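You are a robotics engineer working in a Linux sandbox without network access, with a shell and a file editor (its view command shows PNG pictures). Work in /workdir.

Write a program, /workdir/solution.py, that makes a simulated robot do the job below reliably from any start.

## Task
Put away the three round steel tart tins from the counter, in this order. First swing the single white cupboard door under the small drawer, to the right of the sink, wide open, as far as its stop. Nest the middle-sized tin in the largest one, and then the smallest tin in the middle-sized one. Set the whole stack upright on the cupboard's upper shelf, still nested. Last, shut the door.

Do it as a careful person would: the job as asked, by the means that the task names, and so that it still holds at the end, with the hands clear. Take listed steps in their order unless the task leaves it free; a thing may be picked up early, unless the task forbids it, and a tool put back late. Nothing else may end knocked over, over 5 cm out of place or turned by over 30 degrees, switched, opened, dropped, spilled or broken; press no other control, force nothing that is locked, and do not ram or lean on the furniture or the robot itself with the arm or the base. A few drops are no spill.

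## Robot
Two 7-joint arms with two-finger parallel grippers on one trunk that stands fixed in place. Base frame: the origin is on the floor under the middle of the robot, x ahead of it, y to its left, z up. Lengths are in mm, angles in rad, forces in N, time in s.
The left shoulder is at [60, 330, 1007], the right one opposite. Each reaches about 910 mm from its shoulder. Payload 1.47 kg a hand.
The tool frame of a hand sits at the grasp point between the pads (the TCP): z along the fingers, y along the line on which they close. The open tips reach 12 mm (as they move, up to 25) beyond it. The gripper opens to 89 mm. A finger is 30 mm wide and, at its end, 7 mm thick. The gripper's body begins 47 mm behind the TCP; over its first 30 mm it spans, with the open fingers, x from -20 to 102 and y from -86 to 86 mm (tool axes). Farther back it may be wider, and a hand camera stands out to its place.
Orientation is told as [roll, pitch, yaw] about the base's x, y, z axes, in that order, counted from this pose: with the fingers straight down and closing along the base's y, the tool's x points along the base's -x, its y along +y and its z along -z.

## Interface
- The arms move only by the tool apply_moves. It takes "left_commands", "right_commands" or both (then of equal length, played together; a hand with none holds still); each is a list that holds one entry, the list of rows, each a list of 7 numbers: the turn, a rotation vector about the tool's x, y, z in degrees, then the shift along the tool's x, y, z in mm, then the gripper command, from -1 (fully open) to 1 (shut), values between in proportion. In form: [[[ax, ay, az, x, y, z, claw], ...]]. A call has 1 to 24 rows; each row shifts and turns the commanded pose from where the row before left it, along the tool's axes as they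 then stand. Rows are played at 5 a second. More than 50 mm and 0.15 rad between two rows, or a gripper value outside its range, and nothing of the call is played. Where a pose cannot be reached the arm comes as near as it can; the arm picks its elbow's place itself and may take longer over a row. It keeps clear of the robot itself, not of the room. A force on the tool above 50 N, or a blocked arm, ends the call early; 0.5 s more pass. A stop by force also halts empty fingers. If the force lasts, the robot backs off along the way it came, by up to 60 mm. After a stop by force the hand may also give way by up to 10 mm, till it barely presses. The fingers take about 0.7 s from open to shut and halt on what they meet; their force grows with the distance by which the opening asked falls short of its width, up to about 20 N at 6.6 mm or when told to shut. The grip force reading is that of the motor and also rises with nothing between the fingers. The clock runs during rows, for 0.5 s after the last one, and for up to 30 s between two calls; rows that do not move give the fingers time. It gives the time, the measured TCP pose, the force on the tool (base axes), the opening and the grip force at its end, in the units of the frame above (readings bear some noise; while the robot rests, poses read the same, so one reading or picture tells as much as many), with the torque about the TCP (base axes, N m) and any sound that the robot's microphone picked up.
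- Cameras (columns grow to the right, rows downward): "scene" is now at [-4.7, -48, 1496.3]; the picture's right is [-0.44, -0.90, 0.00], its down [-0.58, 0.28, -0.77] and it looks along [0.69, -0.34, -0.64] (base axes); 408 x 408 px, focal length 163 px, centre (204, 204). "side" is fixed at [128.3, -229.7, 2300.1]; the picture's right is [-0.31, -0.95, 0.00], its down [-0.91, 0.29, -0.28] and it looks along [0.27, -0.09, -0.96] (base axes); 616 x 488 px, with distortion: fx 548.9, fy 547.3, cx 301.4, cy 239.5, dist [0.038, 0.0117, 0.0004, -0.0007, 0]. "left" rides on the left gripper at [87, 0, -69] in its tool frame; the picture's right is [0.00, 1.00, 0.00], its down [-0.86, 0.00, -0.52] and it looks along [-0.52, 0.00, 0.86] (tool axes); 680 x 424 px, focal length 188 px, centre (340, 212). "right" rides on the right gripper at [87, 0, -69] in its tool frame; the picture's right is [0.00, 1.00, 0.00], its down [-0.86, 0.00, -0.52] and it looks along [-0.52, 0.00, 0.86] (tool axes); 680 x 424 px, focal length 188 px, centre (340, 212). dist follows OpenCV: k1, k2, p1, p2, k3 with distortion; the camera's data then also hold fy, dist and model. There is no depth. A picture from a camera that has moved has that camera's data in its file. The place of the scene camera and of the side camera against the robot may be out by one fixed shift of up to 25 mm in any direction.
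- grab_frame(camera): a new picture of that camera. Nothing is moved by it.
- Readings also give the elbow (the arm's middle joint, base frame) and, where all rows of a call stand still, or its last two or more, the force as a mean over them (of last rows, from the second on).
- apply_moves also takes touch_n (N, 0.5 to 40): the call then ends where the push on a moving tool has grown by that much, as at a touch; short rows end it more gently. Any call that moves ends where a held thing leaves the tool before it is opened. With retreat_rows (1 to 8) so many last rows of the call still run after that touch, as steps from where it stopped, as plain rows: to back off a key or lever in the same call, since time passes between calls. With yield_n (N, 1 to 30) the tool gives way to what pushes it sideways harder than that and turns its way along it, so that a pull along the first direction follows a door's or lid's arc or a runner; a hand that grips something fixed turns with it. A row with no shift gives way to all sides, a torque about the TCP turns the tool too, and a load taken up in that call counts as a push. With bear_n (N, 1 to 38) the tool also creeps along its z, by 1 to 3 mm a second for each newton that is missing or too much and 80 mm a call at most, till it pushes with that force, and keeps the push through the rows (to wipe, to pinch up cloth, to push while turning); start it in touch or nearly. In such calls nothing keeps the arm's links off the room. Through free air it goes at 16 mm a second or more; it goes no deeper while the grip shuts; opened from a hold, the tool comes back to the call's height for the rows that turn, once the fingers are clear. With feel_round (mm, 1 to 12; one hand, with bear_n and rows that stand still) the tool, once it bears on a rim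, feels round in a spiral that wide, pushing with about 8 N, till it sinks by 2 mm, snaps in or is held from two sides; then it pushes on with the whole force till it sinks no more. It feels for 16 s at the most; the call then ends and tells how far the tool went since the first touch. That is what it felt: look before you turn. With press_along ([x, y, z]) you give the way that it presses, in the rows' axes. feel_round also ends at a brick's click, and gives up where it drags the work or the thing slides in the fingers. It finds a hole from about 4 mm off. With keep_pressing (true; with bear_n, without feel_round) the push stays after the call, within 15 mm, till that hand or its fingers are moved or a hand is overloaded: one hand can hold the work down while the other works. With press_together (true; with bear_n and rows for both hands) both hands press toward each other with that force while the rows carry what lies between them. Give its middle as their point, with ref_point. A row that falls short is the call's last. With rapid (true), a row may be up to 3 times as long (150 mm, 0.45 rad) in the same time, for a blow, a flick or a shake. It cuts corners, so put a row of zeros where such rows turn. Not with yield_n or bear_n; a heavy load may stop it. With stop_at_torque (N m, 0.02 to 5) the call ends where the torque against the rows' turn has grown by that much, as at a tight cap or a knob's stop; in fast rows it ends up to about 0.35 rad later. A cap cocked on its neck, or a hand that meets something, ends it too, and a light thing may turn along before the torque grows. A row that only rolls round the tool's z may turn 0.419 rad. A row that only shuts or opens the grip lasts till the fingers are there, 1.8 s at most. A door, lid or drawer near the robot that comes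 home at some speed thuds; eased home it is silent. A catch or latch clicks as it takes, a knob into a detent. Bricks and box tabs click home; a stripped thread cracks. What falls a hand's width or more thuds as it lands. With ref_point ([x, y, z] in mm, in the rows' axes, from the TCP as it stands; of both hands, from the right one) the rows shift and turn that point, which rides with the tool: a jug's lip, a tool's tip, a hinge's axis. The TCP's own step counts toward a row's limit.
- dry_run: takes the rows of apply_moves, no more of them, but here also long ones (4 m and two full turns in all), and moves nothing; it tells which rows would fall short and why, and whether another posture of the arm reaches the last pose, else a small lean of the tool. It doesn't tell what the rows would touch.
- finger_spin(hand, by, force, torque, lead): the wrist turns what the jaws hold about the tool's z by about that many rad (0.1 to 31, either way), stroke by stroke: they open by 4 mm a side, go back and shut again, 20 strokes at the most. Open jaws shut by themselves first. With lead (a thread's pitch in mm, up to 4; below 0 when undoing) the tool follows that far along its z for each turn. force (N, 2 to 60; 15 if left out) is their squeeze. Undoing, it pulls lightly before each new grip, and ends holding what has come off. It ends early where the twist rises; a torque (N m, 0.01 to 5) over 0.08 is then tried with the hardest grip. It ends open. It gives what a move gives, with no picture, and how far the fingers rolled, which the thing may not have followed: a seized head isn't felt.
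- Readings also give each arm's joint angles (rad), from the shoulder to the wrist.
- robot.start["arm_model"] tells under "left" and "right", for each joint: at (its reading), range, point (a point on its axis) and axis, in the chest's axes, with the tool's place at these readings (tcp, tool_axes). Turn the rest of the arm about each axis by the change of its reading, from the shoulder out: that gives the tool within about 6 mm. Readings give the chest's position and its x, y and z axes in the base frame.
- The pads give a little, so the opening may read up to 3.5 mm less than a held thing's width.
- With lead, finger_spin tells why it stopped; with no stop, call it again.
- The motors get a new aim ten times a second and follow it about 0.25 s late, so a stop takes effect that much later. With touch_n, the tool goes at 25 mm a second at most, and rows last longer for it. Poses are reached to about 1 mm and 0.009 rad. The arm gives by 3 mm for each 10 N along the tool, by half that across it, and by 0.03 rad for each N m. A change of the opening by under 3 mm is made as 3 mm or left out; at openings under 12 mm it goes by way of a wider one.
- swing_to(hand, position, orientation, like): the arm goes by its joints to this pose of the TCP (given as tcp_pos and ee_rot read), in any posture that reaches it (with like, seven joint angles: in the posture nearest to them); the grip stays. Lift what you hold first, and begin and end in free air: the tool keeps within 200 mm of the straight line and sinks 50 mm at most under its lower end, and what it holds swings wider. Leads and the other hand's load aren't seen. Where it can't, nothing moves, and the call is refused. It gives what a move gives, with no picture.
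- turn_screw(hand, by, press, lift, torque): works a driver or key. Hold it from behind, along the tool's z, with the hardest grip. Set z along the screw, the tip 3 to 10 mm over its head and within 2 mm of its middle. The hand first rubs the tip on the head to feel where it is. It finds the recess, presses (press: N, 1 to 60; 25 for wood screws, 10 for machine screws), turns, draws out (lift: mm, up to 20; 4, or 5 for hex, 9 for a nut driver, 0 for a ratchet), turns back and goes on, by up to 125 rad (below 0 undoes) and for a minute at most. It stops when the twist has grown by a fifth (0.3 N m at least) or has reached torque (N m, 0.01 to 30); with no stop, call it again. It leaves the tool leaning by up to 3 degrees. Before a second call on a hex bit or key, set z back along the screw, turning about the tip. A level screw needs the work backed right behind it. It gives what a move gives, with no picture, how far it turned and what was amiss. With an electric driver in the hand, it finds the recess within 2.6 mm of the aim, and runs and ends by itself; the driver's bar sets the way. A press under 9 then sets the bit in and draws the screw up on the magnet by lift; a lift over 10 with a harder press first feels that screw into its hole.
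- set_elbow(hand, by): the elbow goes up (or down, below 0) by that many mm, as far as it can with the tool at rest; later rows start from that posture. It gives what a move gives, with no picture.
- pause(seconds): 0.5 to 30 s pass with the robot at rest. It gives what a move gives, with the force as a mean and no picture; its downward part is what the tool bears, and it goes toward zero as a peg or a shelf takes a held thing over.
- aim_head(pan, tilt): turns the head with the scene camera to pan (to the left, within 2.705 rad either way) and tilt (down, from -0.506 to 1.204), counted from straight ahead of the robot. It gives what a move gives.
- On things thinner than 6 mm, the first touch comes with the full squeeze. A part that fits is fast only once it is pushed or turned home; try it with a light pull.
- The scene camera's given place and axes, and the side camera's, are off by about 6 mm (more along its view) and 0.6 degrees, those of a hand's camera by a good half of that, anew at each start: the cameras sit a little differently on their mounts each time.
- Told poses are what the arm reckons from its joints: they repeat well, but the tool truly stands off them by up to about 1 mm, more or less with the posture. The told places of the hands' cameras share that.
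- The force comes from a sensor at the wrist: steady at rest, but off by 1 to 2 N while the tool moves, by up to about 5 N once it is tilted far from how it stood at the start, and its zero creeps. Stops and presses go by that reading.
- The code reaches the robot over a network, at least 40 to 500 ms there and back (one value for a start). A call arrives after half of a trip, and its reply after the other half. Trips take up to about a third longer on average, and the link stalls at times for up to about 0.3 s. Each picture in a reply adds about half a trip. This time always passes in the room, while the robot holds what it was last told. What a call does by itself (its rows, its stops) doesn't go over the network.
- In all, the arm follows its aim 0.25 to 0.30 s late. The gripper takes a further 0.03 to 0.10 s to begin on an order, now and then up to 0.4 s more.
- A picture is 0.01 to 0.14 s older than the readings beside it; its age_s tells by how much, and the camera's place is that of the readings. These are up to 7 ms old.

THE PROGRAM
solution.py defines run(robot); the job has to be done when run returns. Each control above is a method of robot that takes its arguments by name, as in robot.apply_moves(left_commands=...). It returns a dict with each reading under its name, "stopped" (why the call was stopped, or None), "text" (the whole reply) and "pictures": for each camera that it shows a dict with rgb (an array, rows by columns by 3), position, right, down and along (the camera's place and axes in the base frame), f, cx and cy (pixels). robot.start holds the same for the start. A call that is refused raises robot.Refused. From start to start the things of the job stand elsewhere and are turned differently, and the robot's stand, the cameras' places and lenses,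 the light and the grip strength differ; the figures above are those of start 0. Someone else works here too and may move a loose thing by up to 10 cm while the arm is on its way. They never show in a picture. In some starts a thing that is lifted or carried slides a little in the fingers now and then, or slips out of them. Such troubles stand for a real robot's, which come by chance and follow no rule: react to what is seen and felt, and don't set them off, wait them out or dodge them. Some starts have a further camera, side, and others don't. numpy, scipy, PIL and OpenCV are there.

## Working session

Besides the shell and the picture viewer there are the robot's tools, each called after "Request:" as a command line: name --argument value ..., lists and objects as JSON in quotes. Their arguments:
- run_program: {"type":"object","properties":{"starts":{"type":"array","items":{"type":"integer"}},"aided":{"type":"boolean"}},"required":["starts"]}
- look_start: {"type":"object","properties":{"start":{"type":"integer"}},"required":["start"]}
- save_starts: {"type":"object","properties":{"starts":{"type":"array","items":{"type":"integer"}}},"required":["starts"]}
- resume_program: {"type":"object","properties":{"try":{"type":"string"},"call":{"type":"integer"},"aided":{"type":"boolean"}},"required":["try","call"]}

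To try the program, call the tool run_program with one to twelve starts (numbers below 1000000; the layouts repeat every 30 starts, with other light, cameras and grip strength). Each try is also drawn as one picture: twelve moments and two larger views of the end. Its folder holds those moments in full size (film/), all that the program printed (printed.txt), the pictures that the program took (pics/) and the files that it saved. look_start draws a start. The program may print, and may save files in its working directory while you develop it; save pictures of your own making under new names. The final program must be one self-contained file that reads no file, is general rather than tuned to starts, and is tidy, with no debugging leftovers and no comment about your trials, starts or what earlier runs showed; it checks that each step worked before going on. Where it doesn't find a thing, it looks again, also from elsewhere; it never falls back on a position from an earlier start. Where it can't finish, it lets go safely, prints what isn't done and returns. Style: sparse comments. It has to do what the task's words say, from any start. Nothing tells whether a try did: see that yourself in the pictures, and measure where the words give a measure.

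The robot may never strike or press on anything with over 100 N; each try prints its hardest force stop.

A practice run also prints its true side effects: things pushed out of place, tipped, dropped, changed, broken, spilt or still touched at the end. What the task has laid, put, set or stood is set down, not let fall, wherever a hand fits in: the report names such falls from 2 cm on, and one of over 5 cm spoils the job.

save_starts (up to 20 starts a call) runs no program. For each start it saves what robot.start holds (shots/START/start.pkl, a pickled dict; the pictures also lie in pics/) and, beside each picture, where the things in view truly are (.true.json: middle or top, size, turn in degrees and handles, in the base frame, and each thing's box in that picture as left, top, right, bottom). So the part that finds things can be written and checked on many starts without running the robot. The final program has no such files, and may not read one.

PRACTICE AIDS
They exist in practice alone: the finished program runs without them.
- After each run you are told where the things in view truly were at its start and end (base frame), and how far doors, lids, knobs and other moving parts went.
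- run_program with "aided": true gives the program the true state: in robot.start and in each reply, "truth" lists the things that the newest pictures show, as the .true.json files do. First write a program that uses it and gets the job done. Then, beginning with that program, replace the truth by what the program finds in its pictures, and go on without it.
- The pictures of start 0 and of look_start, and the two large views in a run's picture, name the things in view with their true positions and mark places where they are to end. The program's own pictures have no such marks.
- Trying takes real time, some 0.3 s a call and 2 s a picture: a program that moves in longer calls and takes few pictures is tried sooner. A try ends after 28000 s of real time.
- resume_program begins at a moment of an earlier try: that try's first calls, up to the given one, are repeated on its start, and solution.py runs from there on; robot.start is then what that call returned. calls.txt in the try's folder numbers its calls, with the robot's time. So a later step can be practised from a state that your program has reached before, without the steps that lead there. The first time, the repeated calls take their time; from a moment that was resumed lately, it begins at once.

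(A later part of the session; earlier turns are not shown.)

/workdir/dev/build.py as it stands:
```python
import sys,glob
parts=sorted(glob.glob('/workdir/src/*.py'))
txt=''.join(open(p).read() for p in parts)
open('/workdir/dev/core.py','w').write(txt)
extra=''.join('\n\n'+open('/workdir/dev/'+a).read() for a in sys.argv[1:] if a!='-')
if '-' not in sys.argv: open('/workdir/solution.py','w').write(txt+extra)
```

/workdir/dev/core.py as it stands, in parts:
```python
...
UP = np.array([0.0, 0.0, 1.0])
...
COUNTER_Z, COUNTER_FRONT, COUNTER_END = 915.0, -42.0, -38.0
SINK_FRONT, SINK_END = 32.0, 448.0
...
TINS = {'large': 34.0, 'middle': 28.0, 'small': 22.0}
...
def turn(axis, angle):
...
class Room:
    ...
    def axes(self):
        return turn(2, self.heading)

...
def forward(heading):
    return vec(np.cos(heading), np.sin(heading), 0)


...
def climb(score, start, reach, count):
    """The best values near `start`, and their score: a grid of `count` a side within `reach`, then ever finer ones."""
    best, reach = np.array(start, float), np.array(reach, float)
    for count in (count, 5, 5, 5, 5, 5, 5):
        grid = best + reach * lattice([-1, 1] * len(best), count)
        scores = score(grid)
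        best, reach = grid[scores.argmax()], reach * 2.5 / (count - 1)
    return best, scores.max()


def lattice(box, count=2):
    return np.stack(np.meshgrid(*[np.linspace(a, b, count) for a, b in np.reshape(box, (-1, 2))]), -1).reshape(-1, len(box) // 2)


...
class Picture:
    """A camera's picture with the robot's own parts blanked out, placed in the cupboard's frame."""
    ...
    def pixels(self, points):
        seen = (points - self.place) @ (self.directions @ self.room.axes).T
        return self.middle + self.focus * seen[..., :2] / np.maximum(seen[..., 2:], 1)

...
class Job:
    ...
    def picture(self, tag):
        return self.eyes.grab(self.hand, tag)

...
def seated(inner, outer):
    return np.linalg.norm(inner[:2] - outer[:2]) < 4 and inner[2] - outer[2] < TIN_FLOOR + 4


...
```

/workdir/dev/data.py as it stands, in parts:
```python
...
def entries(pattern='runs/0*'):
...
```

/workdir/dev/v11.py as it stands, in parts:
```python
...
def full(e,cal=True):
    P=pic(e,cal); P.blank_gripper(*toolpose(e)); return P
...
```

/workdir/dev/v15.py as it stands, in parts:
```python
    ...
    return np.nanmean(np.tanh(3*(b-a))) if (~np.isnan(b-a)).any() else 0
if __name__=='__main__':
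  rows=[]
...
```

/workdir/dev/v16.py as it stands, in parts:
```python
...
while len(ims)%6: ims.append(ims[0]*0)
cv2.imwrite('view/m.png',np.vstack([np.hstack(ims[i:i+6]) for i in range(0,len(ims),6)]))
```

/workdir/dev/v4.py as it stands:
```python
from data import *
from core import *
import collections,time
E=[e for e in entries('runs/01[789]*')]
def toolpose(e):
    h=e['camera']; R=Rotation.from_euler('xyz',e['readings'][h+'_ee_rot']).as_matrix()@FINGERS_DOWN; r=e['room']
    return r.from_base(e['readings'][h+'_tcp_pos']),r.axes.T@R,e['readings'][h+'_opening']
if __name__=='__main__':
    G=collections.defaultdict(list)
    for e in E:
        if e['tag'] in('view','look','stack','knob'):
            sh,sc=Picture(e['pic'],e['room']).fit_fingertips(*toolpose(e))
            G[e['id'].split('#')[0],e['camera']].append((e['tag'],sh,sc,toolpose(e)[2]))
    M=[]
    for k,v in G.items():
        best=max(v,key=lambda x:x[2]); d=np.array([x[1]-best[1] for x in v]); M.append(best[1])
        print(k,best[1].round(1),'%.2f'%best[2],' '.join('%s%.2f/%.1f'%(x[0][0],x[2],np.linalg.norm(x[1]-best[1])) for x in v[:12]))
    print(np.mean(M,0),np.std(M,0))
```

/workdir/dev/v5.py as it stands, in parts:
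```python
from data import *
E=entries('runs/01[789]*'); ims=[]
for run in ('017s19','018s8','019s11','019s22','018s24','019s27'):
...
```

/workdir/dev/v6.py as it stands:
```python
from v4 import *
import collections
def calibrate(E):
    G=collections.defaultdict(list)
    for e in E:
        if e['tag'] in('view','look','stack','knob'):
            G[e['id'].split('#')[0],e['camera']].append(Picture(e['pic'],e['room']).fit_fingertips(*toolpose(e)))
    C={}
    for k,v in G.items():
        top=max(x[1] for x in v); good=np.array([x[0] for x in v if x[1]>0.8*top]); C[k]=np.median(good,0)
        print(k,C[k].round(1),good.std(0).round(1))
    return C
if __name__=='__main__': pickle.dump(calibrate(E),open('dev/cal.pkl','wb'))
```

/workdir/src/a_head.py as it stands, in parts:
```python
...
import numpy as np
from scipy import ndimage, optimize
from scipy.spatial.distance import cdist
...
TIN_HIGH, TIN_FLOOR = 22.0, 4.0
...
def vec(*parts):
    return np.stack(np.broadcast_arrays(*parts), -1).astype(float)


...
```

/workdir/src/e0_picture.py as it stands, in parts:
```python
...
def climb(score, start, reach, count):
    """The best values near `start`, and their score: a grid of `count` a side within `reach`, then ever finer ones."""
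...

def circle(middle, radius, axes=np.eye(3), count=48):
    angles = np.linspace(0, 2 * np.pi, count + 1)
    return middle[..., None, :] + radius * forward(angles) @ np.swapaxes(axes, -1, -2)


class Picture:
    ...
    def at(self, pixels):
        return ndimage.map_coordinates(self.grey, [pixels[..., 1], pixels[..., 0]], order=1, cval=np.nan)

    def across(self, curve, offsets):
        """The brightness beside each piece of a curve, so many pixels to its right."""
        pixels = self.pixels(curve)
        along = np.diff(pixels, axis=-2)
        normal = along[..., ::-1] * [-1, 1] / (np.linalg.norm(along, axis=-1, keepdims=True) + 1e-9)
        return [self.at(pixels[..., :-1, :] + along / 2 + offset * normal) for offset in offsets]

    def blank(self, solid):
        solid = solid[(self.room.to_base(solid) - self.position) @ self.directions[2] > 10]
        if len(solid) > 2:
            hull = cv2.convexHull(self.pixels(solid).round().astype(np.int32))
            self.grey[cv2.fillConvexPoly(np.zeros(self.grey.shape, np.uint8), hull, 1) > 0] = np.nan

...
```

Request:
run_program --starts '[6,22]' --aided true

```text
start 6: the program ran to its end; ended at 300 s after 242 calls; force stops 0; side effects: none; picture: runs/020_start6/film.png
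truly, at the start (base frame, mm): pan cabinet door middle [608.0, -64.0, 413.0], turned to 0.0 degrees (shut 0.0, open 105.0); tart mold middle [719.0, 49.0, 926.0], turned 129.0 degrees; tart mold middle [761.0, -219.0, 926.0], turned 59.0 degrees; tart mold middle [824.0, 33.0, 926.0], turned 61.0 degrees
truly, at the end (base frame, mm): pan cabinet door middle [608.0, -64.0, 413.0], turned to 0.0 degrees (shut 0.0, open 105.0); tart mold middle [768.0, -251.0, 930.0], turned 163.0 degrees; tart mold middle [768.0, -251.0, 926.0], turned 65.0 degrees; tart mold middle [769.0, -251.0, 934.0], turned 51.0 degrees
truly, parts that move: pan cabinet door turns from 0 (shut) to 105 (open) degrees: 0 at the start, 0 to 0 on the way, 0 at the end; cutlery drawer slides from 0 (shut) to 359 (open) mm: 0 at the start, 0 to 0 on the way, 0 at the end; faucet spout turns from -70 (shut) to 70 (open) degrees: 0 at the start, 0 to 0 on the way, 0 at the end; hand soap pump slides from 0 (shut) to 14 (open) mm: -0 at the start, -0 to -0 on the way, -0 at the end
 -0.3, 0.1]
true tilt [0]
plan take the small tin right cost 0.2 slack 33 [0.69, -1.0, -0.07]
width 43.2 [0.2, 0.0, 0.3]
true tilt [0]
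Trying again: the right arm stopped short: stopped in row 10 (right hand): the held thing left the tool; the commanded pose is now the measured one.
plan look there right cost 0.0 slack 90 [0.15, 0.15, 0.03, 0.49]
plan look there right cost 0.0 slack 36 [0.13, 0.15, 0.01, 0.62]
stack {'middle': [162.0, 19.0, 919.0], 'large': [161.0, 19.0, 915.0]} ['middle']
survey {'large': [161.0, 19.0, 915.0], 'small': [70.0, 180.0, 915.0]} ['middle']
plan take the small tin right cost 0.2 slack 30 [0.67, -1.11, 0.02]
width 40.8 [-0.2, 0.0, 0.1]
true tilt [0]
true tilt [0]
in hand [1.05, -0.48, 0.45] [-0.0, 0.0, -0.0]
JAM small (0, 20)
stack {'middle': [162.0, 19.0, 919.0], 'large': [161.0, 19.0, 915.0], 'small': [179.0, 28.0, 941.0]} ['middle']
Trying again: the small tin did not go in.
plan look there right cost 0.1 slack 35 [0.15, 0.15, 0.04, 0.3]
plan look there right cost 0.0 slack 43 [0.14, 0.15, -0.0, 0.51]
stack {'middle': [162.0, 19.0, 919.0], 'large': [161.0, 19.0, 915.0], 'small': [179.0, 28.0, 941.0]} ['middle']
survey {'large': [161.0, 19.0, 915.0], 'small': [179.0, 28.0, 941.0]} ['middle']
plan take the small tin right cost 0.0 slack 35 [0.5, -0.91, -0.01]
width 43.2 [-0.1, -0.1, -0.1]
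true tilt [0]
plan take the small tin right cost 0.2 slack 31 [0.68, -0.95, -0.13]
width 40.8 [0.1, -0.3, 0.2]
true tilt [0]
true tilt [1]
in hand [0.42, 0.93, 0.03] [0.0, 0.0, 0.0]
JAM small (-4, -3)
stack {'middle': [162.0, 19.0, 919.0], 'large': [161.0, 19.0, 915.0], 'small': [162.0, 19.0, 935.0]} ['middle']
Trying again: the small tin did not go in.
plan look there right cost 0.0 slack 75 [0.15, 0.14, 0.01, 0.33]
plan look there right cost 0.0 slack 55 [0.12, 0.15, 0.02, 0.34]
stack {'middle': [162.0, 19.0, 919.0], 'large': [161.0, 19.0, 915.0], 'small': [162.0, 19.0, 935.0]} ['middle']
survey {'large': [161.0, 19.0, 915.0], 'small': [162.0, 19.0, 935.0]} ['middle']
plan take the small tin right cost 0.0 slack 35 [0.51, -0.99, 0.03]
width 40.8 [-0.5, -0.7, 2.5]
true tilt [21]
plan take the small tin right cost 0.2 slack 28 [0.67, -0.94, -0.14]
width 40.8 [0.0, 0.0, 0.1]
true tilt [0]
true tilt [0]
in hand [-0.04, -0.42, -0.02] [-0.0, 0.0, -0.0]
entered 0.0 40.8
stack {'middle': [168.0, 7.0, 919.0], 'large': [168.0, 7.0, 915.0], 'small': [169.0, 7.0, 923.0]} ['middle', 'small']
The tins stand nested on the upper shelf and the door is shut.

start 22: the program ran to its end; ended at 366 s after 298 calls; force stops 0; side effects: none; picture: runs/020_start22/film.png
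truly, at the start (base frame, mm): pan cabinet door middle [608.0, -164.0, 413.0], turned to 0.0 degrees (shut 0.0, open 105.0); tart mold middle [666.0, -51.0, 926.0], turned -21.0 degrees; tart mold middle [710.0, -216.0, 926.0], turned -131.0 degrees; tart mold middle [719.0, 34.0, 926.0], turned -157.0 degrees
truly, at the end (base frame, mm): pan cabinet door middle [608.0, -164.0, 413.0], turned to 0.0 degrees (shut 0.0, open 105.0); tart mold middle [735.0, -210.0, 930.0], turned 37.0 degrees; tart mold middle [735.0, -210.0, 926.0], turned -153.0 degrees; tart mold middle [734.0, -208.0, 934.0], turned -156.0 degrees
truly, parts that move: pan cabinet door turns from 0 (shut) to 105 (open) degrees: 0 at the start, 0 to 0 on the way, 0 at the end; dishwasher start button slides from 0 (shut) to 3 (open) mm: -0 at the start, -0 to -0 on the way, -0 at the end; cutlery drawer slides from 0 (shut) to 359 (open) mm: 0 at the start, 0 to 0 on the way, 0 at the end
.0, 915.0], 'small': [119.0, 392.0, 915.0]} []
plan take the middle tin right cost 0.1 slack 30 [0.52, 0.84, 0.17]
width 55.1 [0.3, -0.2, 0.7]
true tilt [0]
true tilt [0]
in hand [-0.63, 0.61, -0.93] [-0.0, 0.0, -0.0]
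JAM middle (0, -5)
stack {'middle': [121.0, 118.0, 931.0], 'large': [121.0, 118.0, 915.0]} []
Trying again: the middle tin did not go in.
plan look there right cost 0.1 slack 90 [0.15, -0.15, 0.02, 0.3]
plan look there right cost 0.0 slack 61 [0.1, -0.06, 0.03, 0.3]
stack {'middle': [121.0, 118.0, 931.0], 'large': [121.0, 118.0, 915.0]} []
survey {'large': [121.0, 118.0, 915.0], 'small': [119.0, 392.0, 915.0], 'middle': [121.0, 118.0, 931.0]} []
plan take the middle tin right cost 0.0 slack 30 [0.51, 0.42, -0.01]
width 29.2 [-0.1, -0.7, 0.8]
true tilt [16]
shifted 0 25.02
width 56.2 [-0.3, -0.4, 0.8]
true tilt [20]
plan take the middle tin right cost 0.1 slack 30 [0.51, 0.95, 0.15]
width 52.2 [0.0, -0.2, 0.6]
true tilt [1]
true tilt [1]
in hand [-3.06, 0.16, 3.34] [0.0, 0.0, 0.0]
entered 0.0 51.4
stack {'middle': [130.0, 153.0, 919.0], 'large': [130.0, 153.0, 915.0]} ['middle']
plan take the small tin right cost 0.1 slack 34 [0.54, 1.23, 0.1]
width 44.0 [0.3, -0.4, 0.1]
true tilt [0]
true tilt [1]
in hand [-0.51, -0.48, -0.61] [-0.0, 0.0, -0.0]
JAM small (6, 2)
stack {'middle': [130.0, 153.0, 919.0], 'large': [130.0, 153.0, 915.0], 'small': [131.0, 153.0, 935.0]} ['middle']
Trying again: the small tin did not go in.
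plan look there right cost 0.1 slack 90 [0.15, -0.15, 0.05, 0.3]
plan look there right cost 0.0 slack 62 [0.07, -0.09, 0.05, 0.3]
stack {'middle': [130.0, 153.0, 919.0], 'large': [130.0, 153.0, 915.0], 'small': [131.0, 153.0, 935.0]} ['middle']
survey {'large': [130.0, 153.0, 915.0], 'small': [131.0, 153.0, 935.0]} ['middle']
plan take the small tin right cost 0.0 slack 35 [0.52, 0.5, 0.03]
width 5.2 [-0.2, -1.1, 0.4]
true tilt [7]
shifted 0 20.15
width 0.0 [-0.1, -0.7, 0.4]
true tilt [0]
width 0.0 [-0.4, -0.9, 0.5]
true tilt [0]
width 0.0 [-0.1, -0.9, 0.3]
true tilt [0]
width 0.0 [0.1, -0.4, 3.0]
true tilt [0]
Trying again: the small tin could not be gripped.
plan look there right cost 0.0 slack 90 [0.15, -0.15, 0.03, 0.3]
plan look there right cost 0.0 slack 57 [0.07, -0.09, 0.02, 0.3]
stack {'middle': [135.0, 148.0, 919.0], 'large': [135.0, 148.0, 915.0], 'small': [134.0, 150.0, 923.0]} ['middle', 'small']
survey {'large': [135.0, 148.0, 915.0]} ['middle', 'small']
The tins stand nested on the upper shelf and the door is shut.
```

```bash
cd /workdir && export OMP_NUM_THREADS=1 && cat > dev/v17.py <<'EOF'
from v15 import *
A=entries('runs/020*')
def crop(e,h=60,mark=None):
    P=Picture(e['pic'],e['room']); c=e['tins']['large']+11*UP; px=P.pixels(c); r=int(188*h/np.linalg.norm(c-P.place)*1.1)
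    M=np.array([[r/100,0,px[0]-r],[0,r/100,px[1]-r]])
    im=cv2.warpAffine(bgr(e['pic']['rgb']),M,(200,200),flags=cv2.INTER_CUBIC|cv2.WARP_INVERSE_MAP)
    cv2.putText(im,e['id']+' '+e['tag'],(2,12),0,.42,(0,0,255),1)
    t=e['tins']; s=' '.join('%s%d/%d/%d'%(n[0],np.linalg.norm(t[n][:2]-t['large'][:2]),t[n][2]-915,e['tilts'][n]) for n in ('middle','small') if n in t and np.linalg.norm(t[n][:2]-t['large'][:2])<60)
    cv2.putText(im,s,(2,195),0,.42,(0,0,255),1)
    for C in mark or []:
        cv2.polylines(im,[((P.pixels(C)-px)*100/r+100).round().astype(np.int32)],True,(0,255,0),1)
    return im
def sheet(ims,cols=6):
    ims=list(ims)
    while len(ims)%cols: ims.append(ims[0]*0)
    cv2.imwrite('view/m.png',np.vstack([np.hstack(ims[i:i+cols]) for i in range(0,len(ims),cols)]))
if __name__=='__main__': sheet(crop(e) for e in A if e['tag']=='stack')
EOF
./py dev/v17.py
```

```text
(no output)
```

View /workdir/view/m.png

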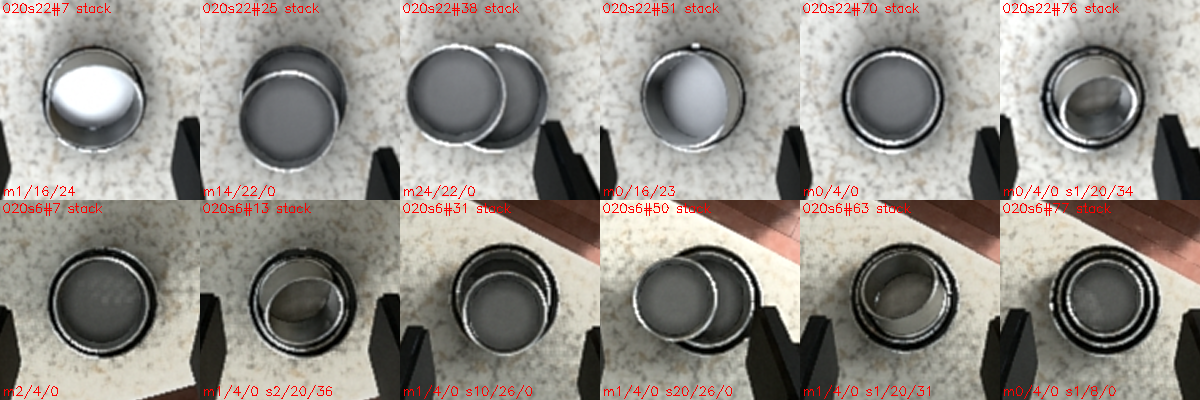

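```bash
cd /workdir && export OMP_NUM_THREADS=1
cat > dev/v18.py <<'EOF'
from v17 import *
A=entries('runs/01[789]*')+entries('runs/020*')
def heldname(e):
    p=toolpose(e)[0]; o=toolpose(e)[2]
    n=min(TINS,key=lambda n:abs(2*TINS[n]-2-o))
    return n if n in e['tins'] and np.linalg.norm(e['tins'][n]+11*UP-p)<35 and abs(2*TINS[n]-2-o)<5 else None
def crop2(e,n,mark=None):
    P=Picture(e['pic'],e['room']); c=e['tins'][n]+11*UP; px=P.pixels(c); r=int(188*(TINS[n]+10)/np.linalg.norm(c-P.place)*1.1)
    M=np.array([[r/100,0,px[0]-r],[0,r/100,px[1]-r]])
    im=cv2.warpAffine(bgr(e['pic']['rgb']),M,(200,200),flags=cv2.INTER_CUBIC|cv2.WARP_INVERSE_MAP)
    cv2.putText(im,e['id']+' '+e['tag'],(2,12),0,.42,(0,0,255),1); cv2.putText(im,'%s tilt %d'%(n,e['tilts'][n]),(2,195),0,.42,(0,0,255),1)
    for C in mark or []:
        cv2.polylines(im,[((P.pixels(C)-px)*100/r+100).round().astype(np.int32)],True,(0,255,0),1)
    return im
pairs=[]
for a,b in zip(A,A[1:]):
    if a['tag']=='gripped' and b['tag']=='sight' and heldname(a) and heldname(b): pairs.append((a,b,heldname(a)))
if __name__=='__main__':
    print(len(pairs),[(b['id'],b['tilts'][n]) for a,b,n in pairs if b['tilts'][n]>1])
    sel=[p for p in pairs if p[1]['tilts'][p[2]]>2][:3]+pairs[::5][:9]
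    sheet(crop2(e,n) for a,b,n in sel for e in (a,b))
EOF
./py dev/v18.py
```

```text
44 [('018s24#29', 2), ('018s3#9', 2), ('018s8#21', 4)]
```

View /workdir/view/m.png

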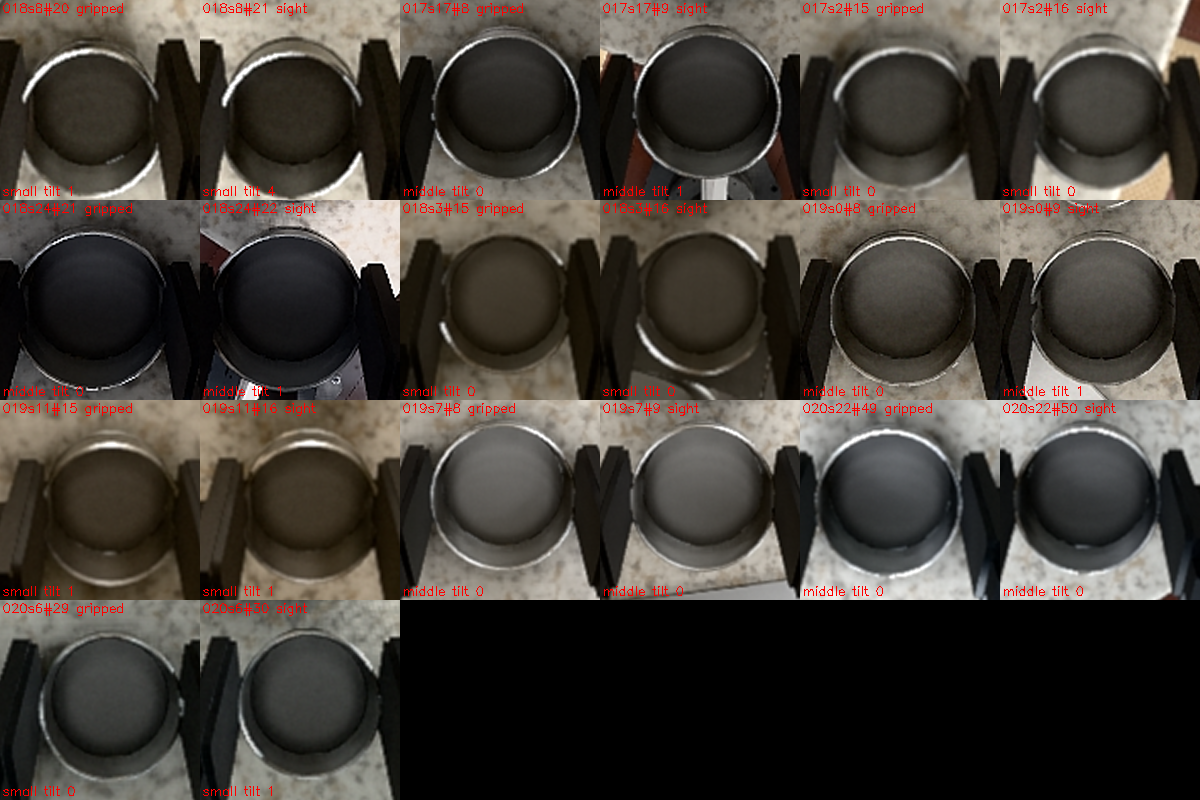

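```bash
cd /workdir && export OMP_NUM_THREADS=1 && python3 - <<'EOF'
p='src/a_head.py'; s=open(p).read()
s=s.replace("from scipy import ndimage, optimize","from scipy import ndimage, signal"); open(p,'w').write(s)
p='src/e0_picture.py'; s=open(p).read()
s=s.replace('''def circle(middle, radius, axes=np.eye(3), count=48):
    angles = np.linspace(0, 2 * np.pi, count + 1)
    return middle[..., None, :] + radius * forward(angles) @ np.swapaxes(axes, -1, -2)
''','''def circle(middle, radius, axes=np.eye(3)):
    return middle[..., None, :] + radius * forward(np.linspace(0, 2 * np.pi, 49)) @ np.swapaxes(axes, -1, -2)


def clearly(contrast):
    """How plainly a contrast shows all along a curve, from -1 to 1; a small hidden part does not count against it."""
    return np.nansum(np.tanh(3 * contrast), -1) / np.maximum(np.isfinite(contrast).sum(-1), 0.7 * contrast.shape[-1])
''')
s=s.replace('''    def blank(self, solid):''','''    def bright_line(self, curve):
        width = max(1.3, 1.2 * self.focus[0] / np.linalg.norm(curve.reshape(-1, 3).mean(0) - self.place))
        left, on, right = self.across(curve, (-width, 0, width))
        return clearly(on - (left + right) / 2)

    def rings(self, middle, reach, radius):
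        """The likeliest level rings of a radius within reach of a point and at its height, as (strength, middle)."""
        xs, ys = (middle[k] + np.arange(-reach - 40, reach + 41) for k in (0, 1))
        slope = np.nan_to_num(np.tensordot([1, 1j], np.gradient(self.at(self.pixels(vec(xs[:, None], ys, middle[2])))), 1))
        offset = np.arange(-40, 41)[:, None] + 1j * np.arange(-40, 41)
        weight = np.exp(-(np.abs(offset) - radius) ** 2 / 4.5)
        # Squaring the slope makes both flanks of a rim count alike.
        strength = signal.fftconvolve(slope ** 2 / (np.abs(slope) ** 2 + 0.06 ** 2),
                                      weight / weight.sum() * np.exp(-2j * np.angle(offset)), 'valid').real
        peaks = np.argwhere((strength == ndimage.maximum_filter(strength, 15)) & (strength > 0.15))
        return sorted(((strength[i, j], vec(xs[i + 40], ys[j + 40], middle[2])) for i, j in peaks), key=lambda ring: -ring[0])[:8]

    def blank(self, solid):''')
open(p,'w').write(s)
EOF
cat > src/e2_tins.py <<'EOF'


def rim(name, foot, axes=np.eye(3)):
    return circle(foot + TIN_HIGH * axes[..., 2], TINS[name] - 0.95, axes)


def fit_rim(picture, name, foot, reach=2.5):
    """The foot of the level tin whose rim fits best near `foot`, and how clearly it shows."""
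    return climb(lambda feet: picture.bright_line(rim(name, feet)), foot, [reach, reach, 2.5], 5)


def spot_tin(picture, name, near, reach, allowed=lambda foot: True):
    """The likeliest level tin standing at the height of `near` and within reach of it, as (score, foot)."""
    found = [(0, None)]
    for strength, middle in picture.rings(near + TIN_HIGH * UP, reach, TINS[name] - 1):
        if allowed(middle - TIN_HIGH * UP):
            foot, line = fit_rim(picture, name, middle - TIN_HIGH * UP)
            inside, around = (picture.at(picture.pixels(circle(foot + 8 * UP, radius))) for radius in (0.55 * TINS[name], TINS[name] + 16))
            found.append((strength + line + 0.3 * clearly(around - inside), vec(*foot[:2], near[2])))
    return max(found, key=lambda tin: tin[0])


def fit_nested(picture, name, outer, outer_foot):
    """A tin seated in the next larger one shows as a second rim with a dark groove all round; returns (score, foot)."""
    foot, line = fit_rim(picture, name, outer_foot + TIN_FLOOR * UP, 2)
    inner_rim, outer_rim = picture.pixels(rim(name, foot)), picture.pixels(rim(outer, outer_foot))
    groove = clearly(np.minimum(picture.at(inner_rim), picture.at(outer_rim)) - picture.at((inner_rim + outer_rim) / 2))
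    return (line, groove), foot
EOF
./py dev/build.py - && cat > dev/v19.py <<'EOF'
from v18 import *
import v7,os
from v6 import calibrate
if not any(k[0].startswith('020') for k in v7.C):
    v7.C.update(calibrate(entries('runs/020*'))); pickle.dump(v7.C,open('dev/cal.pkl','wb'))
def state(e):
    t=e['tins']; st={}
    for n,z in (('middle',4),('small',8)):
        if n not in t: st[n]='unseen'; continue
        d=np.linalg.norm(t[n]-t['large']-z*UP)
        st[n]='nested' if d<3.5 else 'perched' if np.linalg.norm(t[n][:2]-t['large'][:2])<50 and t[n][2]<945 and not heldname(e) else 'away'
    return st
if __name__=='__main__':
  R=collections.defaultdict(list); t0=time.time()
  for e in A:
    if e['tag'] not in ('stack','sight','shelf','view','look') or 'large' not in e['tins']: continue
    P=full(e); f=e['tins']['large']; d=np.linalg.norm(f-P.place)
    if e['tag'] in('view','look') and (d>230 or np.linalg.norm(f[:2]-toolpose(e)[0][:2])>110): continue
    z=420 if e['tag']=='shelf' else 915
    s,foot=spot_tin(P,'large',vec(f[0]+20,f[1]-30,z),130); st=state(e)
    err=np.inf if foot is None else np.linalg.norm(foot-f)
    R['large',e['tag'],'perched' in st.values()].append((s,err,e['id']))
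    if err>6: print('large miss',e['id'],e['tag'],round(s,2),round(err,1),st); continue
    foot=fit_rim(P,'large',foot)[0]
    for o,n in (('large','middle'),('middle','small')):
        (line,groove),foot=fit_nested(P,n,o,foot)
        R[n,st[n],'perched' in st.values()].append((line,groove,e['id']+e['tag']))
        if st[n]!='nested': break
  for k in sorted(R):
    v=np.array([r[:2] for r in R[k]]); print(k,len(v),*[np.percentile(v,q,axis=0).round(2) for q in (0,10,50,90,100)],R[k][v[:,0].argmin()][2],R[k][v[:,1].argmin()][2])
  print(time.time()-t0)
EOF
./py dev/v19.py
```

```text
('020s22', 'right') [-0.4  4.4 -2. ] [0.4 0.3 0.6]
('020s6', 'left') [-5.2 -3.   3. ] [0. 0. 0.]
('020s6', 'right') [-3.3 -2.7  3.5] [0.9 0.3 0.7]
large miss 018s8#68 shelf 1.07 7.9 {'middle': 'nested', 'small': 'nested'}
large miss 019s11#13 look 0.59 86.9 {'middle': 'nested', 'small': 'away'}
large miss 019s11#14 look 0.59 89.2 {'middle': 'nested', 'small': 'away'}
large miss 019s22#10 sight 0.99 79.5 {'middle': 'away', 'small': 'away'}
large miss 020s22#6 sight 1.01 77.6 {'middle': 'away', 'small': 'away'}
large miss 020s22#27 view 0.9 12.5 {'middle': 'perched', 'small': 'away'}
large miss 020s22#29 look 1.05 20.6 {'middle': 'perched', 'small': 'away'}
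large miss 020s22#30 look 1.43 21.7 {'middle': 'perched', 'small': 'away'}
large miss 020s22#38 stack 0.72 26.5 {'middle': 'perched', 'small': 'away'}
large miss 020s22#40 view 0.98 30.7 {'middle': 'perched', 'small': 'away'}
large miss 020s22#42 look 1.02 29.7 {'middle': 'perched', 'small': 'away'}
large miss 020s22#43 look 1.46 30.2 {'middle': 'perched', 'small': 'away'}
large miss 020s22#47 look 0.7 88.9 {'middle': 'away', 'small': 'away'}
large miss 020s22#48 look 0.7 91.8 {'middle': 'away', 'small': 'away'}
large miss 020s6#50 stack 1.04 6.3 {'middle': 'nested', 'small': 'perched'}
large miss 020s6#55 look 0.94 11.0 {'middle': 'nested', 'small': 'perched'}
('large', 'look', False) 99 [0.59 0.04] [1.4  0.33] [1.69 0.78] [1.83 2.17] [ 1.93 91.76] 019s11#13 020s22#16
('large', 'look', True) 31 [0.86 0.11] [0.99 0.33] [1.4  0.92] [ 1.76 20.64] [ 1.87 30.16] 020s22#10 020s22#80
('large', 'shelf', False) 15 [1.07 0.36] [1.43 0.51] [1.72 1.28] [1.91 2.97] [1.92 7.87] 018s8#68 017s17#25
('large', 'sight', False) 44 [0.96 0.  ] [1.01 0.16] [1.39 0.71] [1.69 1.63] [ 1.88 79.51] 020s22#24 018s27#16
('large', 'stack', False) 35 [1.53 0.16] [1.59 0.32] [1.75 0.92] [1.85 1.7 ] [1.96 2.56] 018s13#16 017s17#18
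('large', 'stack', True) 9 [0.72 0.31] [0.91 0.47] [1.04 1.51] [ 1.63 10.38] [ 1.71 26.55] 020s22#38 020s6#31
('large', 'view', False) 9 [1.59 0.3 ] [1.66 0.46] [1.74 1.42] [1.78 2.17] [1.8  2.69] 020s22#101 020s22#101
('large', 'view', True) 9 [0.9  0.41] [0.97 0.44] [1.3  1.62] [ 1.66 16.15] [ 1.72 30.68] 020s22#27 020s22#9
('middle', 'away', False) 24 [ 0.02 -0.2 ] [ 0.03 -0.11] [ 0.1  -0.03] [0.18 0.04] [0.2  0.16] 020s22#68sight 018s13#14sight
('middle', 'nested', False) 171 [0.58 0.67] [0.84 0.96] [0.95 1.  ] [0.99 1.  ] [1. 1.] 019s7#25shelf 019s22#26shelf
('middle', 'nested', True) 23 [0.62 0.48] [0.62 0.56] [0.78 0.96] [0.96 1.  ] [0.99 1.  ] 020s6#52view 020s6#54look
('middle', 'perched', True) 17 [ 0.03 -0.03] [0.07 0.03] [0.33 0.2 ] [0.42 0.38] [0.46 0.54] 020s22#41look 020s22#41look
('small', 'away', False) 49 [ 0.01 -0.34] [ 0.05 -0.24] [ 0.15 -0.09] [0.24 0.24] [0.28 0.37] 020s22#70stack 018s13#18look
('small', 'nested', False) 122 [0.68 0.58] [0.86 0.9 ] [0.96 0.99] [0.99 1.  ] [1. 1.] 018s13#31shelf 019s7#25shelf
('small', 'perched', True) 23 [ 0.08 -0.43] [ 0.11 -0.25] [0.26 0.02] [0.49 0.27] [0.56 0.33] 020s6#52view 020s6#31stack
26.715208053588867
```

```bash
cd /workdir && export OMP_NUM_THREADS=1 && cat > dev/v20.py <<'EOF'
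from v19 import *
ids={e['id']:e for e in A}
ims=[]
for i in ('019s22#10','020s22#6','020s22#24','018s27#16','019s11#13','018s8#68'):
    e=ids[i]; im=bgr(e['pic']['rgb']).copy(); P=full(e)
    im[np.isnan(P.grey)]//=2
    cv2.polylines(im,[P.pixels(rim('large',e['tins']['large'])).round().astype(np.int32)],True,(0,255,0),1)
    im=im[40:380,140:540].copy(); cv2.putText(im,e['id']+' '+e['tag'],(2,12),0,.5,(0,0,255),1); ims.append(im)
sheet(ims,3)
EOF
./py dev/v20.py
```

```text
(no output)
```

View /workdir/view/m.png

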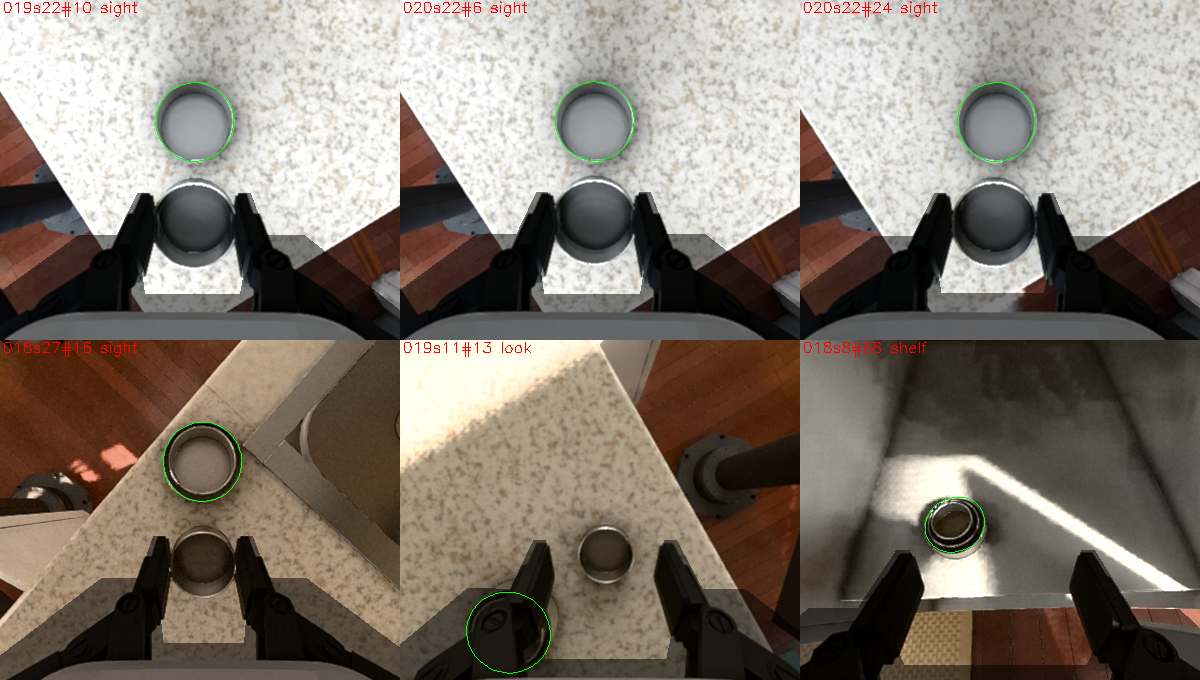

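```bash
cd /workdir && export OMP_NUM_THREADS=1 && python3 - <<'EOF'
p='src/e0_picture.py'; s=open(p).read()
a=s.index("    def bright_line"); b=s.index("    def blank(self, solid)")
s=s[:a]+'''    def line(self, curve, sign=1):
        """How clearly a bright line runs along a curve, or with `sign` -1 a dark one."""
        width = max(1.3, 1.2 * self.focus[0] / np.linalg.norm(curve.reshape(-1, 3).mean(0) - self.place))
        left, on, right = self.across(curve, (-width, 0, width))
        return clearly(sign * (on - (left + right) / 2))

    def rings(self, middle, reach, radius, axes=np.eye(3)):
        """The likeliest rings of a radius in a plane through `middle` and within reach of it, as (strength, middle)."""
        steps = np.arange(-reach - 40, reach + 41)
        plane = middle + vec(steps[:, None], steps, 0) @ axes.T
        slope = np.nan_to_num(np.tensordot([1, 1j], np.gradient(self.at(self.pixels(plane))), 1))
        offset = np.arange(-40, 41)[:, None] + 1j * np.arange(-40, 41)
        weight = np.exp(-(np.abs(offset) - radius) ** 2 / 4.5)
        # Squaring the slope makes both flanks of a rim count alike.
        strength = signal.fftconvolve(slope ** 2 / (np.abs(slope) ** 2 + 0.06 ** 2),
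                                      weight / weight.sum() * np.exp(-2j * np.angle(offset)), 'valid').real
        peaks = (strength == ndimage.maximum_filter(strength, 9)) & (strength > 0.15)
        return sorted(zip(strength[peaks], plane[40:-40, 40:-40][peaks]), key=lambda ring: -ring[0])

'''+s[b:]
open(p,'w').write(s)
EOF
cat > src/e2_tins.py <<'EOF'


def rim(name, foot, axes=np.eye(3)):
    return circle(foot + TIN_HIGH * axes[..., 2], TINS[name] - 0.95, axes)


def fit_rim(picture, name, foot, reach=2.5):
    """The foot of the level tin whose rim fits best near `foot`, and how clearly it shows."""
    return climb(lambda feet: picture.line(rim(name, feet)), foot, [reach, reach, 2.5], 5)


def spot_tins(picture, name, near, reach, allowed=lambda foot: True):
    """Places where a tin may stand at the height of `near` and within reach of it, as (score, foot)."""
    rings = [(strength, middle - TIN_HIGH * UP) for strength, middle in picture.rings(near + TIN_HIGH * UP, reach, TINS[name] - 1)]
    for strength, foot in [ring for ring in rings if allowed(ring[1])][:6]:
        foot, line = fit_rim(picture, name, foot)
        inside, around = (picture.at(picture.pixels(circle(foot + 8 * UP, radius))) for radius in (0.55 * TINS[name], TINS[name] + 16))
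        yield strength + line + 0.3 * clearly(around - inside), foot


def fit_nested(picture, name, outer, outer_foot):
    """A tin seated in the next larger one shows as a second rim with a dark groove all round; returns (score, foot)."""
    foot, line = fit_rim(picture, name, outer_foot + TIN_FLOOR * UP, 2)
    inner_rim, outer_rim = picture.pixels(rim(name, foot)), picture.pixels(rim(outer, outer_foot))
    groove = np.minimum(picture.at(inner_rim), picture.at(outer_rim)) - picture.at((inner_rim + outer_rim) / 2)
    return line + clearly(groove), foot


def find_tins(picture):
    """The feet of the tins that stand on the counter."""
    feet = {}

    def free(foot):
        on_counter = foot[0] > COUNTER_FRONT + 10 and foot[1] > COUNTER_END + 10 and (foot[0] < SINK_FRONT or foot[1] < SINK_END)
        return on_counter and all(np.linalg.norm((foot - taken)[:2]) > TINS[name] + TINS[n] - 5 for n, taken in feet.items())
    for name in TINS:
        score, foot = max(spot_tins(picture, name, vec(160, 240, COUNTER_Z), 280, free), key=lambda tin: tin[0], default=(0, None))
        if score > SURE:
            feet[name] = vec(*foot[:2], COUNTER_Z)
    return feet


def find_stack(picture, near, reach=130):
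    """The feet of the large tin and of those that are seated in it."""
    best, stack = SURE, {}
    for total, foot in spot_tins(picture, 'large', near, reach):
        feet = {'large': vec(*foot[:2], near[2])}
        for outer, name in zip(TINS, list(TINS)[1:]):
            score, foot = fit_nested(picture, name, outer, foot)
            if score < 1.15:
                break
            total, feet[name] = total + score, vec(*foot[:2], feet[outer][2] + TIN_FLOOR)
        if total > best:
            best, stack = total, feet
    return stack


def find_perched(picture, name, stack):
    """The middle of a tin that lies on top of the stack, is wedged aslant in it or leans on it."""
    top = TIN_HIGH + (TIN_FLOOR if name == 'small' else 0)
    poses = [(stack + (top + TIN_HIGH) * UP, np.eye(3), 40)]
    for heading in np.linspace(0, 2 * np.pi, 16, endpoint=False):
        axes = turn(2, heading) @ turn(1, np.arcsin(12 / TINS[name]))
        poses += [(stack + (top + 5) * UP + 11 * axes[:, 2], axes, 5), (stack + 48 * forward(heading) + 21 * UP + 11 * axes[:, 2], axes, 12)]
    rings = [(*ring, axes) for middle, axes, reach in poses for ring in picture.rings(middle, reach, TINS[name] - 1, axes)[:1]]
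    found = []
    for strength, middle, axes in sorted(rings, key=lambda ring: -ring[0])[:3]:
        tipped = lambda u: turn(0, u[..., 3]) @ turn(1, u[..., 4]) @ axes
        u, line = climb(lambda u: picture.line(circle(u[:, :3], TINS[name] - 0.95, tipped(u))), [*middle, 0, 0], [1.5, 1.5, 3, 0.1, 0.1], 3)
        found.append((strength + line, u[:3] - 11 * tipped(u)[:, 2]))
    return max(found, key=lambda tin: tin[0], default=(0, None))


def fit_held(picture, name, foot, axes, reach):
    """The foot and axes of a tin between the fingers, which close along the y of `axes`, and how clearly it shows."""
    def pose(u):
        pitched = axes @ turn(1, u[..., 3])
        return foot + TIN_HIGH * (axes - pitched)[..., 2] + u[..., :3] @ axes.T, pitched

    def score(u):
        feet, pitched = pose(u)
        return picture.line(rim(name, feet, pitched)) + FW * picture.line(circle(feet + FZ * pitched[..., 2], TINS[name] - FR, pitched), -1)
    u, clear = climb(score, np.zeros(4), reach, 7)
    return *pose(u), clear
SURE=0.85;FW=1;FZ=2;FR=2.2
EOF
python3 - <<'EOF'
p='/workdir/src/e0_picture.py'; s=open(p).read()
s=s.replace('''    for count in (count, 5, 5, 5, 5, 5, 5):
        grid = best + reach * lattice([-1, 1] * len(best), count)
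        scores = score(grid)
        best, reach = grid[scores.argmax()], reach * 2.5 / (count - 1)''','''    for count in [count] + ([5] * 6 if len(best) < 4 else [3] * 10):
        grid = best + reach * lattice([-1, 1] * len(best), count)
        scores = score(grid)
        best, reach = grid[scores.argmax()], reach * min(2.5 / (count - 1), 0.72)''')
open(p,'w').write(s)
EOF
./py dev/build.py - && cat > dev/v21.py <<'EOF'
from v19 import *
import core
def tinaxes(e):
    R=toolpose(e)[1]; y=R[:,1]*[1,1,0]; y/=np.linalg.norm(y); return np.stack([np.cross(y,UP),y,UP],1)
PP=[(full(a),full(b)) for a,b,n in pairs]
for FW,FZ,FR in ((1,2,2.2),(1,2,1.5),(1,2,3),(1,4,2.2),(2,2,2.2),(0,2,2)):
    core.FW,core.FZ,core.FR=FW,FZ,FR; rows=[]
    for (a,b,n),Ps in zip(pairs,PP):
        r=[]
        for e,P in zip((a,b),Ps):
            ax=tinaxes(e); f,ax2,s=fit_held(P,n,e['tins'][n]+[1,-1,1.5],ax,[7,3,7,0.15])
            r.append([*((f-e['tins'][n])@ax),np.degrees(np.arcsin(ax2[:,2]@ax[:,0])),s])
        rows.append(r)
    rows=np.array(rows); d=rows[:,1]-rows[:,0]
    print(FW,FZ,FR,'abs',rows.mean((0,1)).round(1),rows.std((0,1)).round(1),'diff',d.mean(0).round(1),d.std(0).round(1),np.abs(d).max(0).round(1),'min',rows[...,4].min().round(2), [d[i,3].round(1) for i,p in enumerate(pairs) if p[1]['tilts'][p[2]]>1])
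EOF
./py dev/v21.py
```

```text
1 2 2.2 abs [-0.4 -0.   0.3 -0.7  1. ] [2.1 0.7 2.3 4.3 0.2] diff [-0.5 -0.1  0.5  1.8 -0. ] [2.5 0.7 3.1 5.  0.1] [ 6.9  2.2  8.9 14.2  0.6] min 0.8 [np.float64(-0.6), np.float64(-1.6), np.float64(0.5)]
1 2 1.5 abs [-0.3 -0.1 -0.1  0.2  1. ] [2.3 0.7 3.2 5.3 0.2] diff [-0.8 -0.1  0.8  1.3 -0. ] [3.3 0.7 4.5 7.8 0.1] [ 8.2  2.8 12.9 18.1  0.5] min 0.73 [np.float64(-4.6), np.float64(-1.9), np.float64(-12.6)]
1 2 3 abs [-0.5 -0.1  0.7 -0.6  1. ] [2.2 0.9 3.  4.3 0.2] diff [-0.1 -0.1  0.9 -0.1 -0.1] [2.9 0.8 3.7 5.9 0.2] [ 8.1  2.4  9.  15.8  0.6] min 0.73 [np.float64(-9.9), np.float64(-0.7), np.float64(-11.5)]
1 4 2.2 abs [-0.8  0.   0.6  0.2  1. ] [2.4 0.8 2.9 5.3 0.2] diff [-1.2 -0.1  1.3  3.1 -0.1] [3.1 0.8 4.  6.7 0.2] [ 7.1  2.2  9.2 15.9  0.6] min 0.68 [np.float64(1.0), np.float64(-0.0), np.float64(-11.6)]
2 2 2.2 abs [-0.5 -0.   1.1  0.1  1.4] [2.2 0.7 3.7 4.2 0.3] diff [-0.8 -0.1  1.4  1.2 -0. ] [2.6 0.8 4.6 4.9 0.2] [ 6.2  2.6 12.  13.9  0.6] min 0.98 [np.float64(-1.4), np.float64(-1.8), np.float64(0.4)]
0 2 2 abs [-0.5 -0.1  0.8 -0.9  0.8] [2.7 0.8 2.7 6.1 0.1] diff [-0.8 -0.1  1.5  1.9 -0.1] [3.1 0.9 3.3 7.2 0.1] [ 8.2  2.6  8.8 17.7  0.3] min 0.51 [np.float64(-6.4), np.float64(4.5), np.float64(-2.5)]
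```

```bash
cd /workdir && export OMP_NUM_THREADS=1 && cat > dev/v22.py <<'EOF'
from v19 import *
import core
def tinaxes(e):
    R=toolpose(e)[1]; y=R[:,1]*[1,1,0]; y/=np.linalg.norm(y); return np.stack([np.cross(y,UP),y,UP],1)
def fit_held(picture, name, foot, axes, FW,FZ,FR,far):
    top = foot + TIN_HIGH * axes[:, 2]
    sight = (top - picture.place) / np.linalg.norm(top - picture.place)
    ways = np.array([np.cross(sight, axes[:, 1]), axes[:, 1], sight])
    shift, line = climb(lambda u: picture.line(circle(top + u @ ways, TINS[name] - 0.95, axes)), np.zeros(3), [7, 5, 9], 13)
    top = top + shift @ ways
    def score(u):
        pitched = axes @ turn(1, u[:, 0])
        c=circle(top - (TIN_HIGH - FZ) * pitched[..., 2], TINS[name] - FR, pitched)
        if far: c=c[:,24-far:25+far]
        return picture.line(c, -1)+FW*picture.line(circle(top+0*pitched[...,2], TINS[name] - 0.95, pitched))
    (pitch,), fl = climb(score, [0], [0.25], 51)
    return top-22*axes[:,2], pitch, line, fl
if __name__=='__main__':
  PP=[(full(a),full(b)) for a,b,n in pairs]
  for par in ((0,2,2.2,0),(0,2,2.2,8),(0,2,1.5,8),(0,1,1.5,8),(0,2,3,8),(0,2,2.2,5),(1,2,2.2,8)):
    rows=[]
    for (a,b,n),Ps in zip(pairs,PP):
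        r=[]
        for e,P in zip((a,b),Ps):
            ax=tinaxes(e); f,pi,s,fl=fit_held(P,n,e['tins'][n]+[1,-1,1.5],ax,*par)
            r.append([*((f-e['tins'][n])@ax),np.degrees(pi),s,fl])
        rows.append(r)
    rows=np.array(rows); d=rows[:,1]-rows[:,0]
    print(par,'abs',rows.mean((0,1)).round(1),rows.std((0,1)).round(1),'diff',d.mean(0).round(1)[:4],d.std(0).round(1)[:4],np.abs(d).max(0).round(1)[:4],'min',rows[...,4:].min((0,1)).round(2), np.round([d[i,3] for i,p in enumerate(pairs) if p[1]['tilts'][p[2]]>1],1))
EOF
./py dev/v22.py
```

```text
(0, 2, 2.2, 0) abs [-0.6 -0.1  0.1 -2.5  0.8  0.3] [0.8 0.8 1.2 5.6 0.1 0.1] diff [-0.  -0.1  0.3  0.9] [0.7 0.7 1.1 4.8] [ 1.4  2.4  5.1 12.8] min [0.55 0.11] [ 3.  -0.9 -9.4]
(0, 2, 2.2, 8) abs [-0.6 -0.1  0.1 -4.5  0.8  0.6] [0.8 0.8 1.2 5.3 0.1 0.1] diff [-0.  -0.1  0.3  1. ] [0.7 0.7 1.1 5.2] [ 1.4  2.4  5.1 17.7] min [0.55 0.31] [-1.5 -0.9  0. ]
(0, 2, 1.5, 8) abs [-0.6 -0.1  0.1 -6.7  0.8  0.6] [0.8 0.8 1.2 5.1 0.1 0.1] diff [-0.  -0.1  0.3  0.8] [0.7 0.7 1.1 3.5] [ 1.4  2.4  5.1 16.4] min [0.55 0.39] [-1.2 -1.  -0.1]
(0, 1, 1.5, 8) abs [-0.6 -0.1  0.1 -6.6  0.8  0.6] [0.8 0.8 1.2 5.  0.1 0.1] diff [-0.  -0.1  0.3  0.8] [0.7 0.7 1.1 3.4] [ 1.4  2.4  5.1 15.7] min [0.55 0.36] [-1.2 -0.9 -0.1]
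(0, 2, 3, 8) abs [-0.6 -0.1  0.1 -2.1  0.8  0.5] [0.8 0.8 1.2 5.3 0.1 0.1] diff [-0.  -0.1  0.3  1.9] [0.7 0.7 1.1 5.6] [ 1.4  2.4  5.1 20.6] min [0.55 0.18] [-1.4 -1.3 -0.1]
(0, 2, 2.2, 5) abs [-0.6 -0.1  0.1 -4.7  0.8  0.7] [0.8 0.8 1.2 5.4 0.1 0.1] diff [-0.  -0.1  0.3  0.6] [0.7 0.7 1.1 5.2] [ 1.4  2.4  5.1 15.5] min [0.55 0.41] [-10.7  -1.3  -0.1]
(1, 2, 2.2, 8) abs [-0.6 -0.1  0.1 -5.   0.8  1.1] [0.8 0.8 1.2 4.  0.1 0.2] diff [-0.  -0.1  0.3 -0. ] [0.7 0.7 1.1 2.6] [ 1.4  2.4  5.1 12.1] min [0.55 0.8 ] [11.5 -0.9 -0.1]
```

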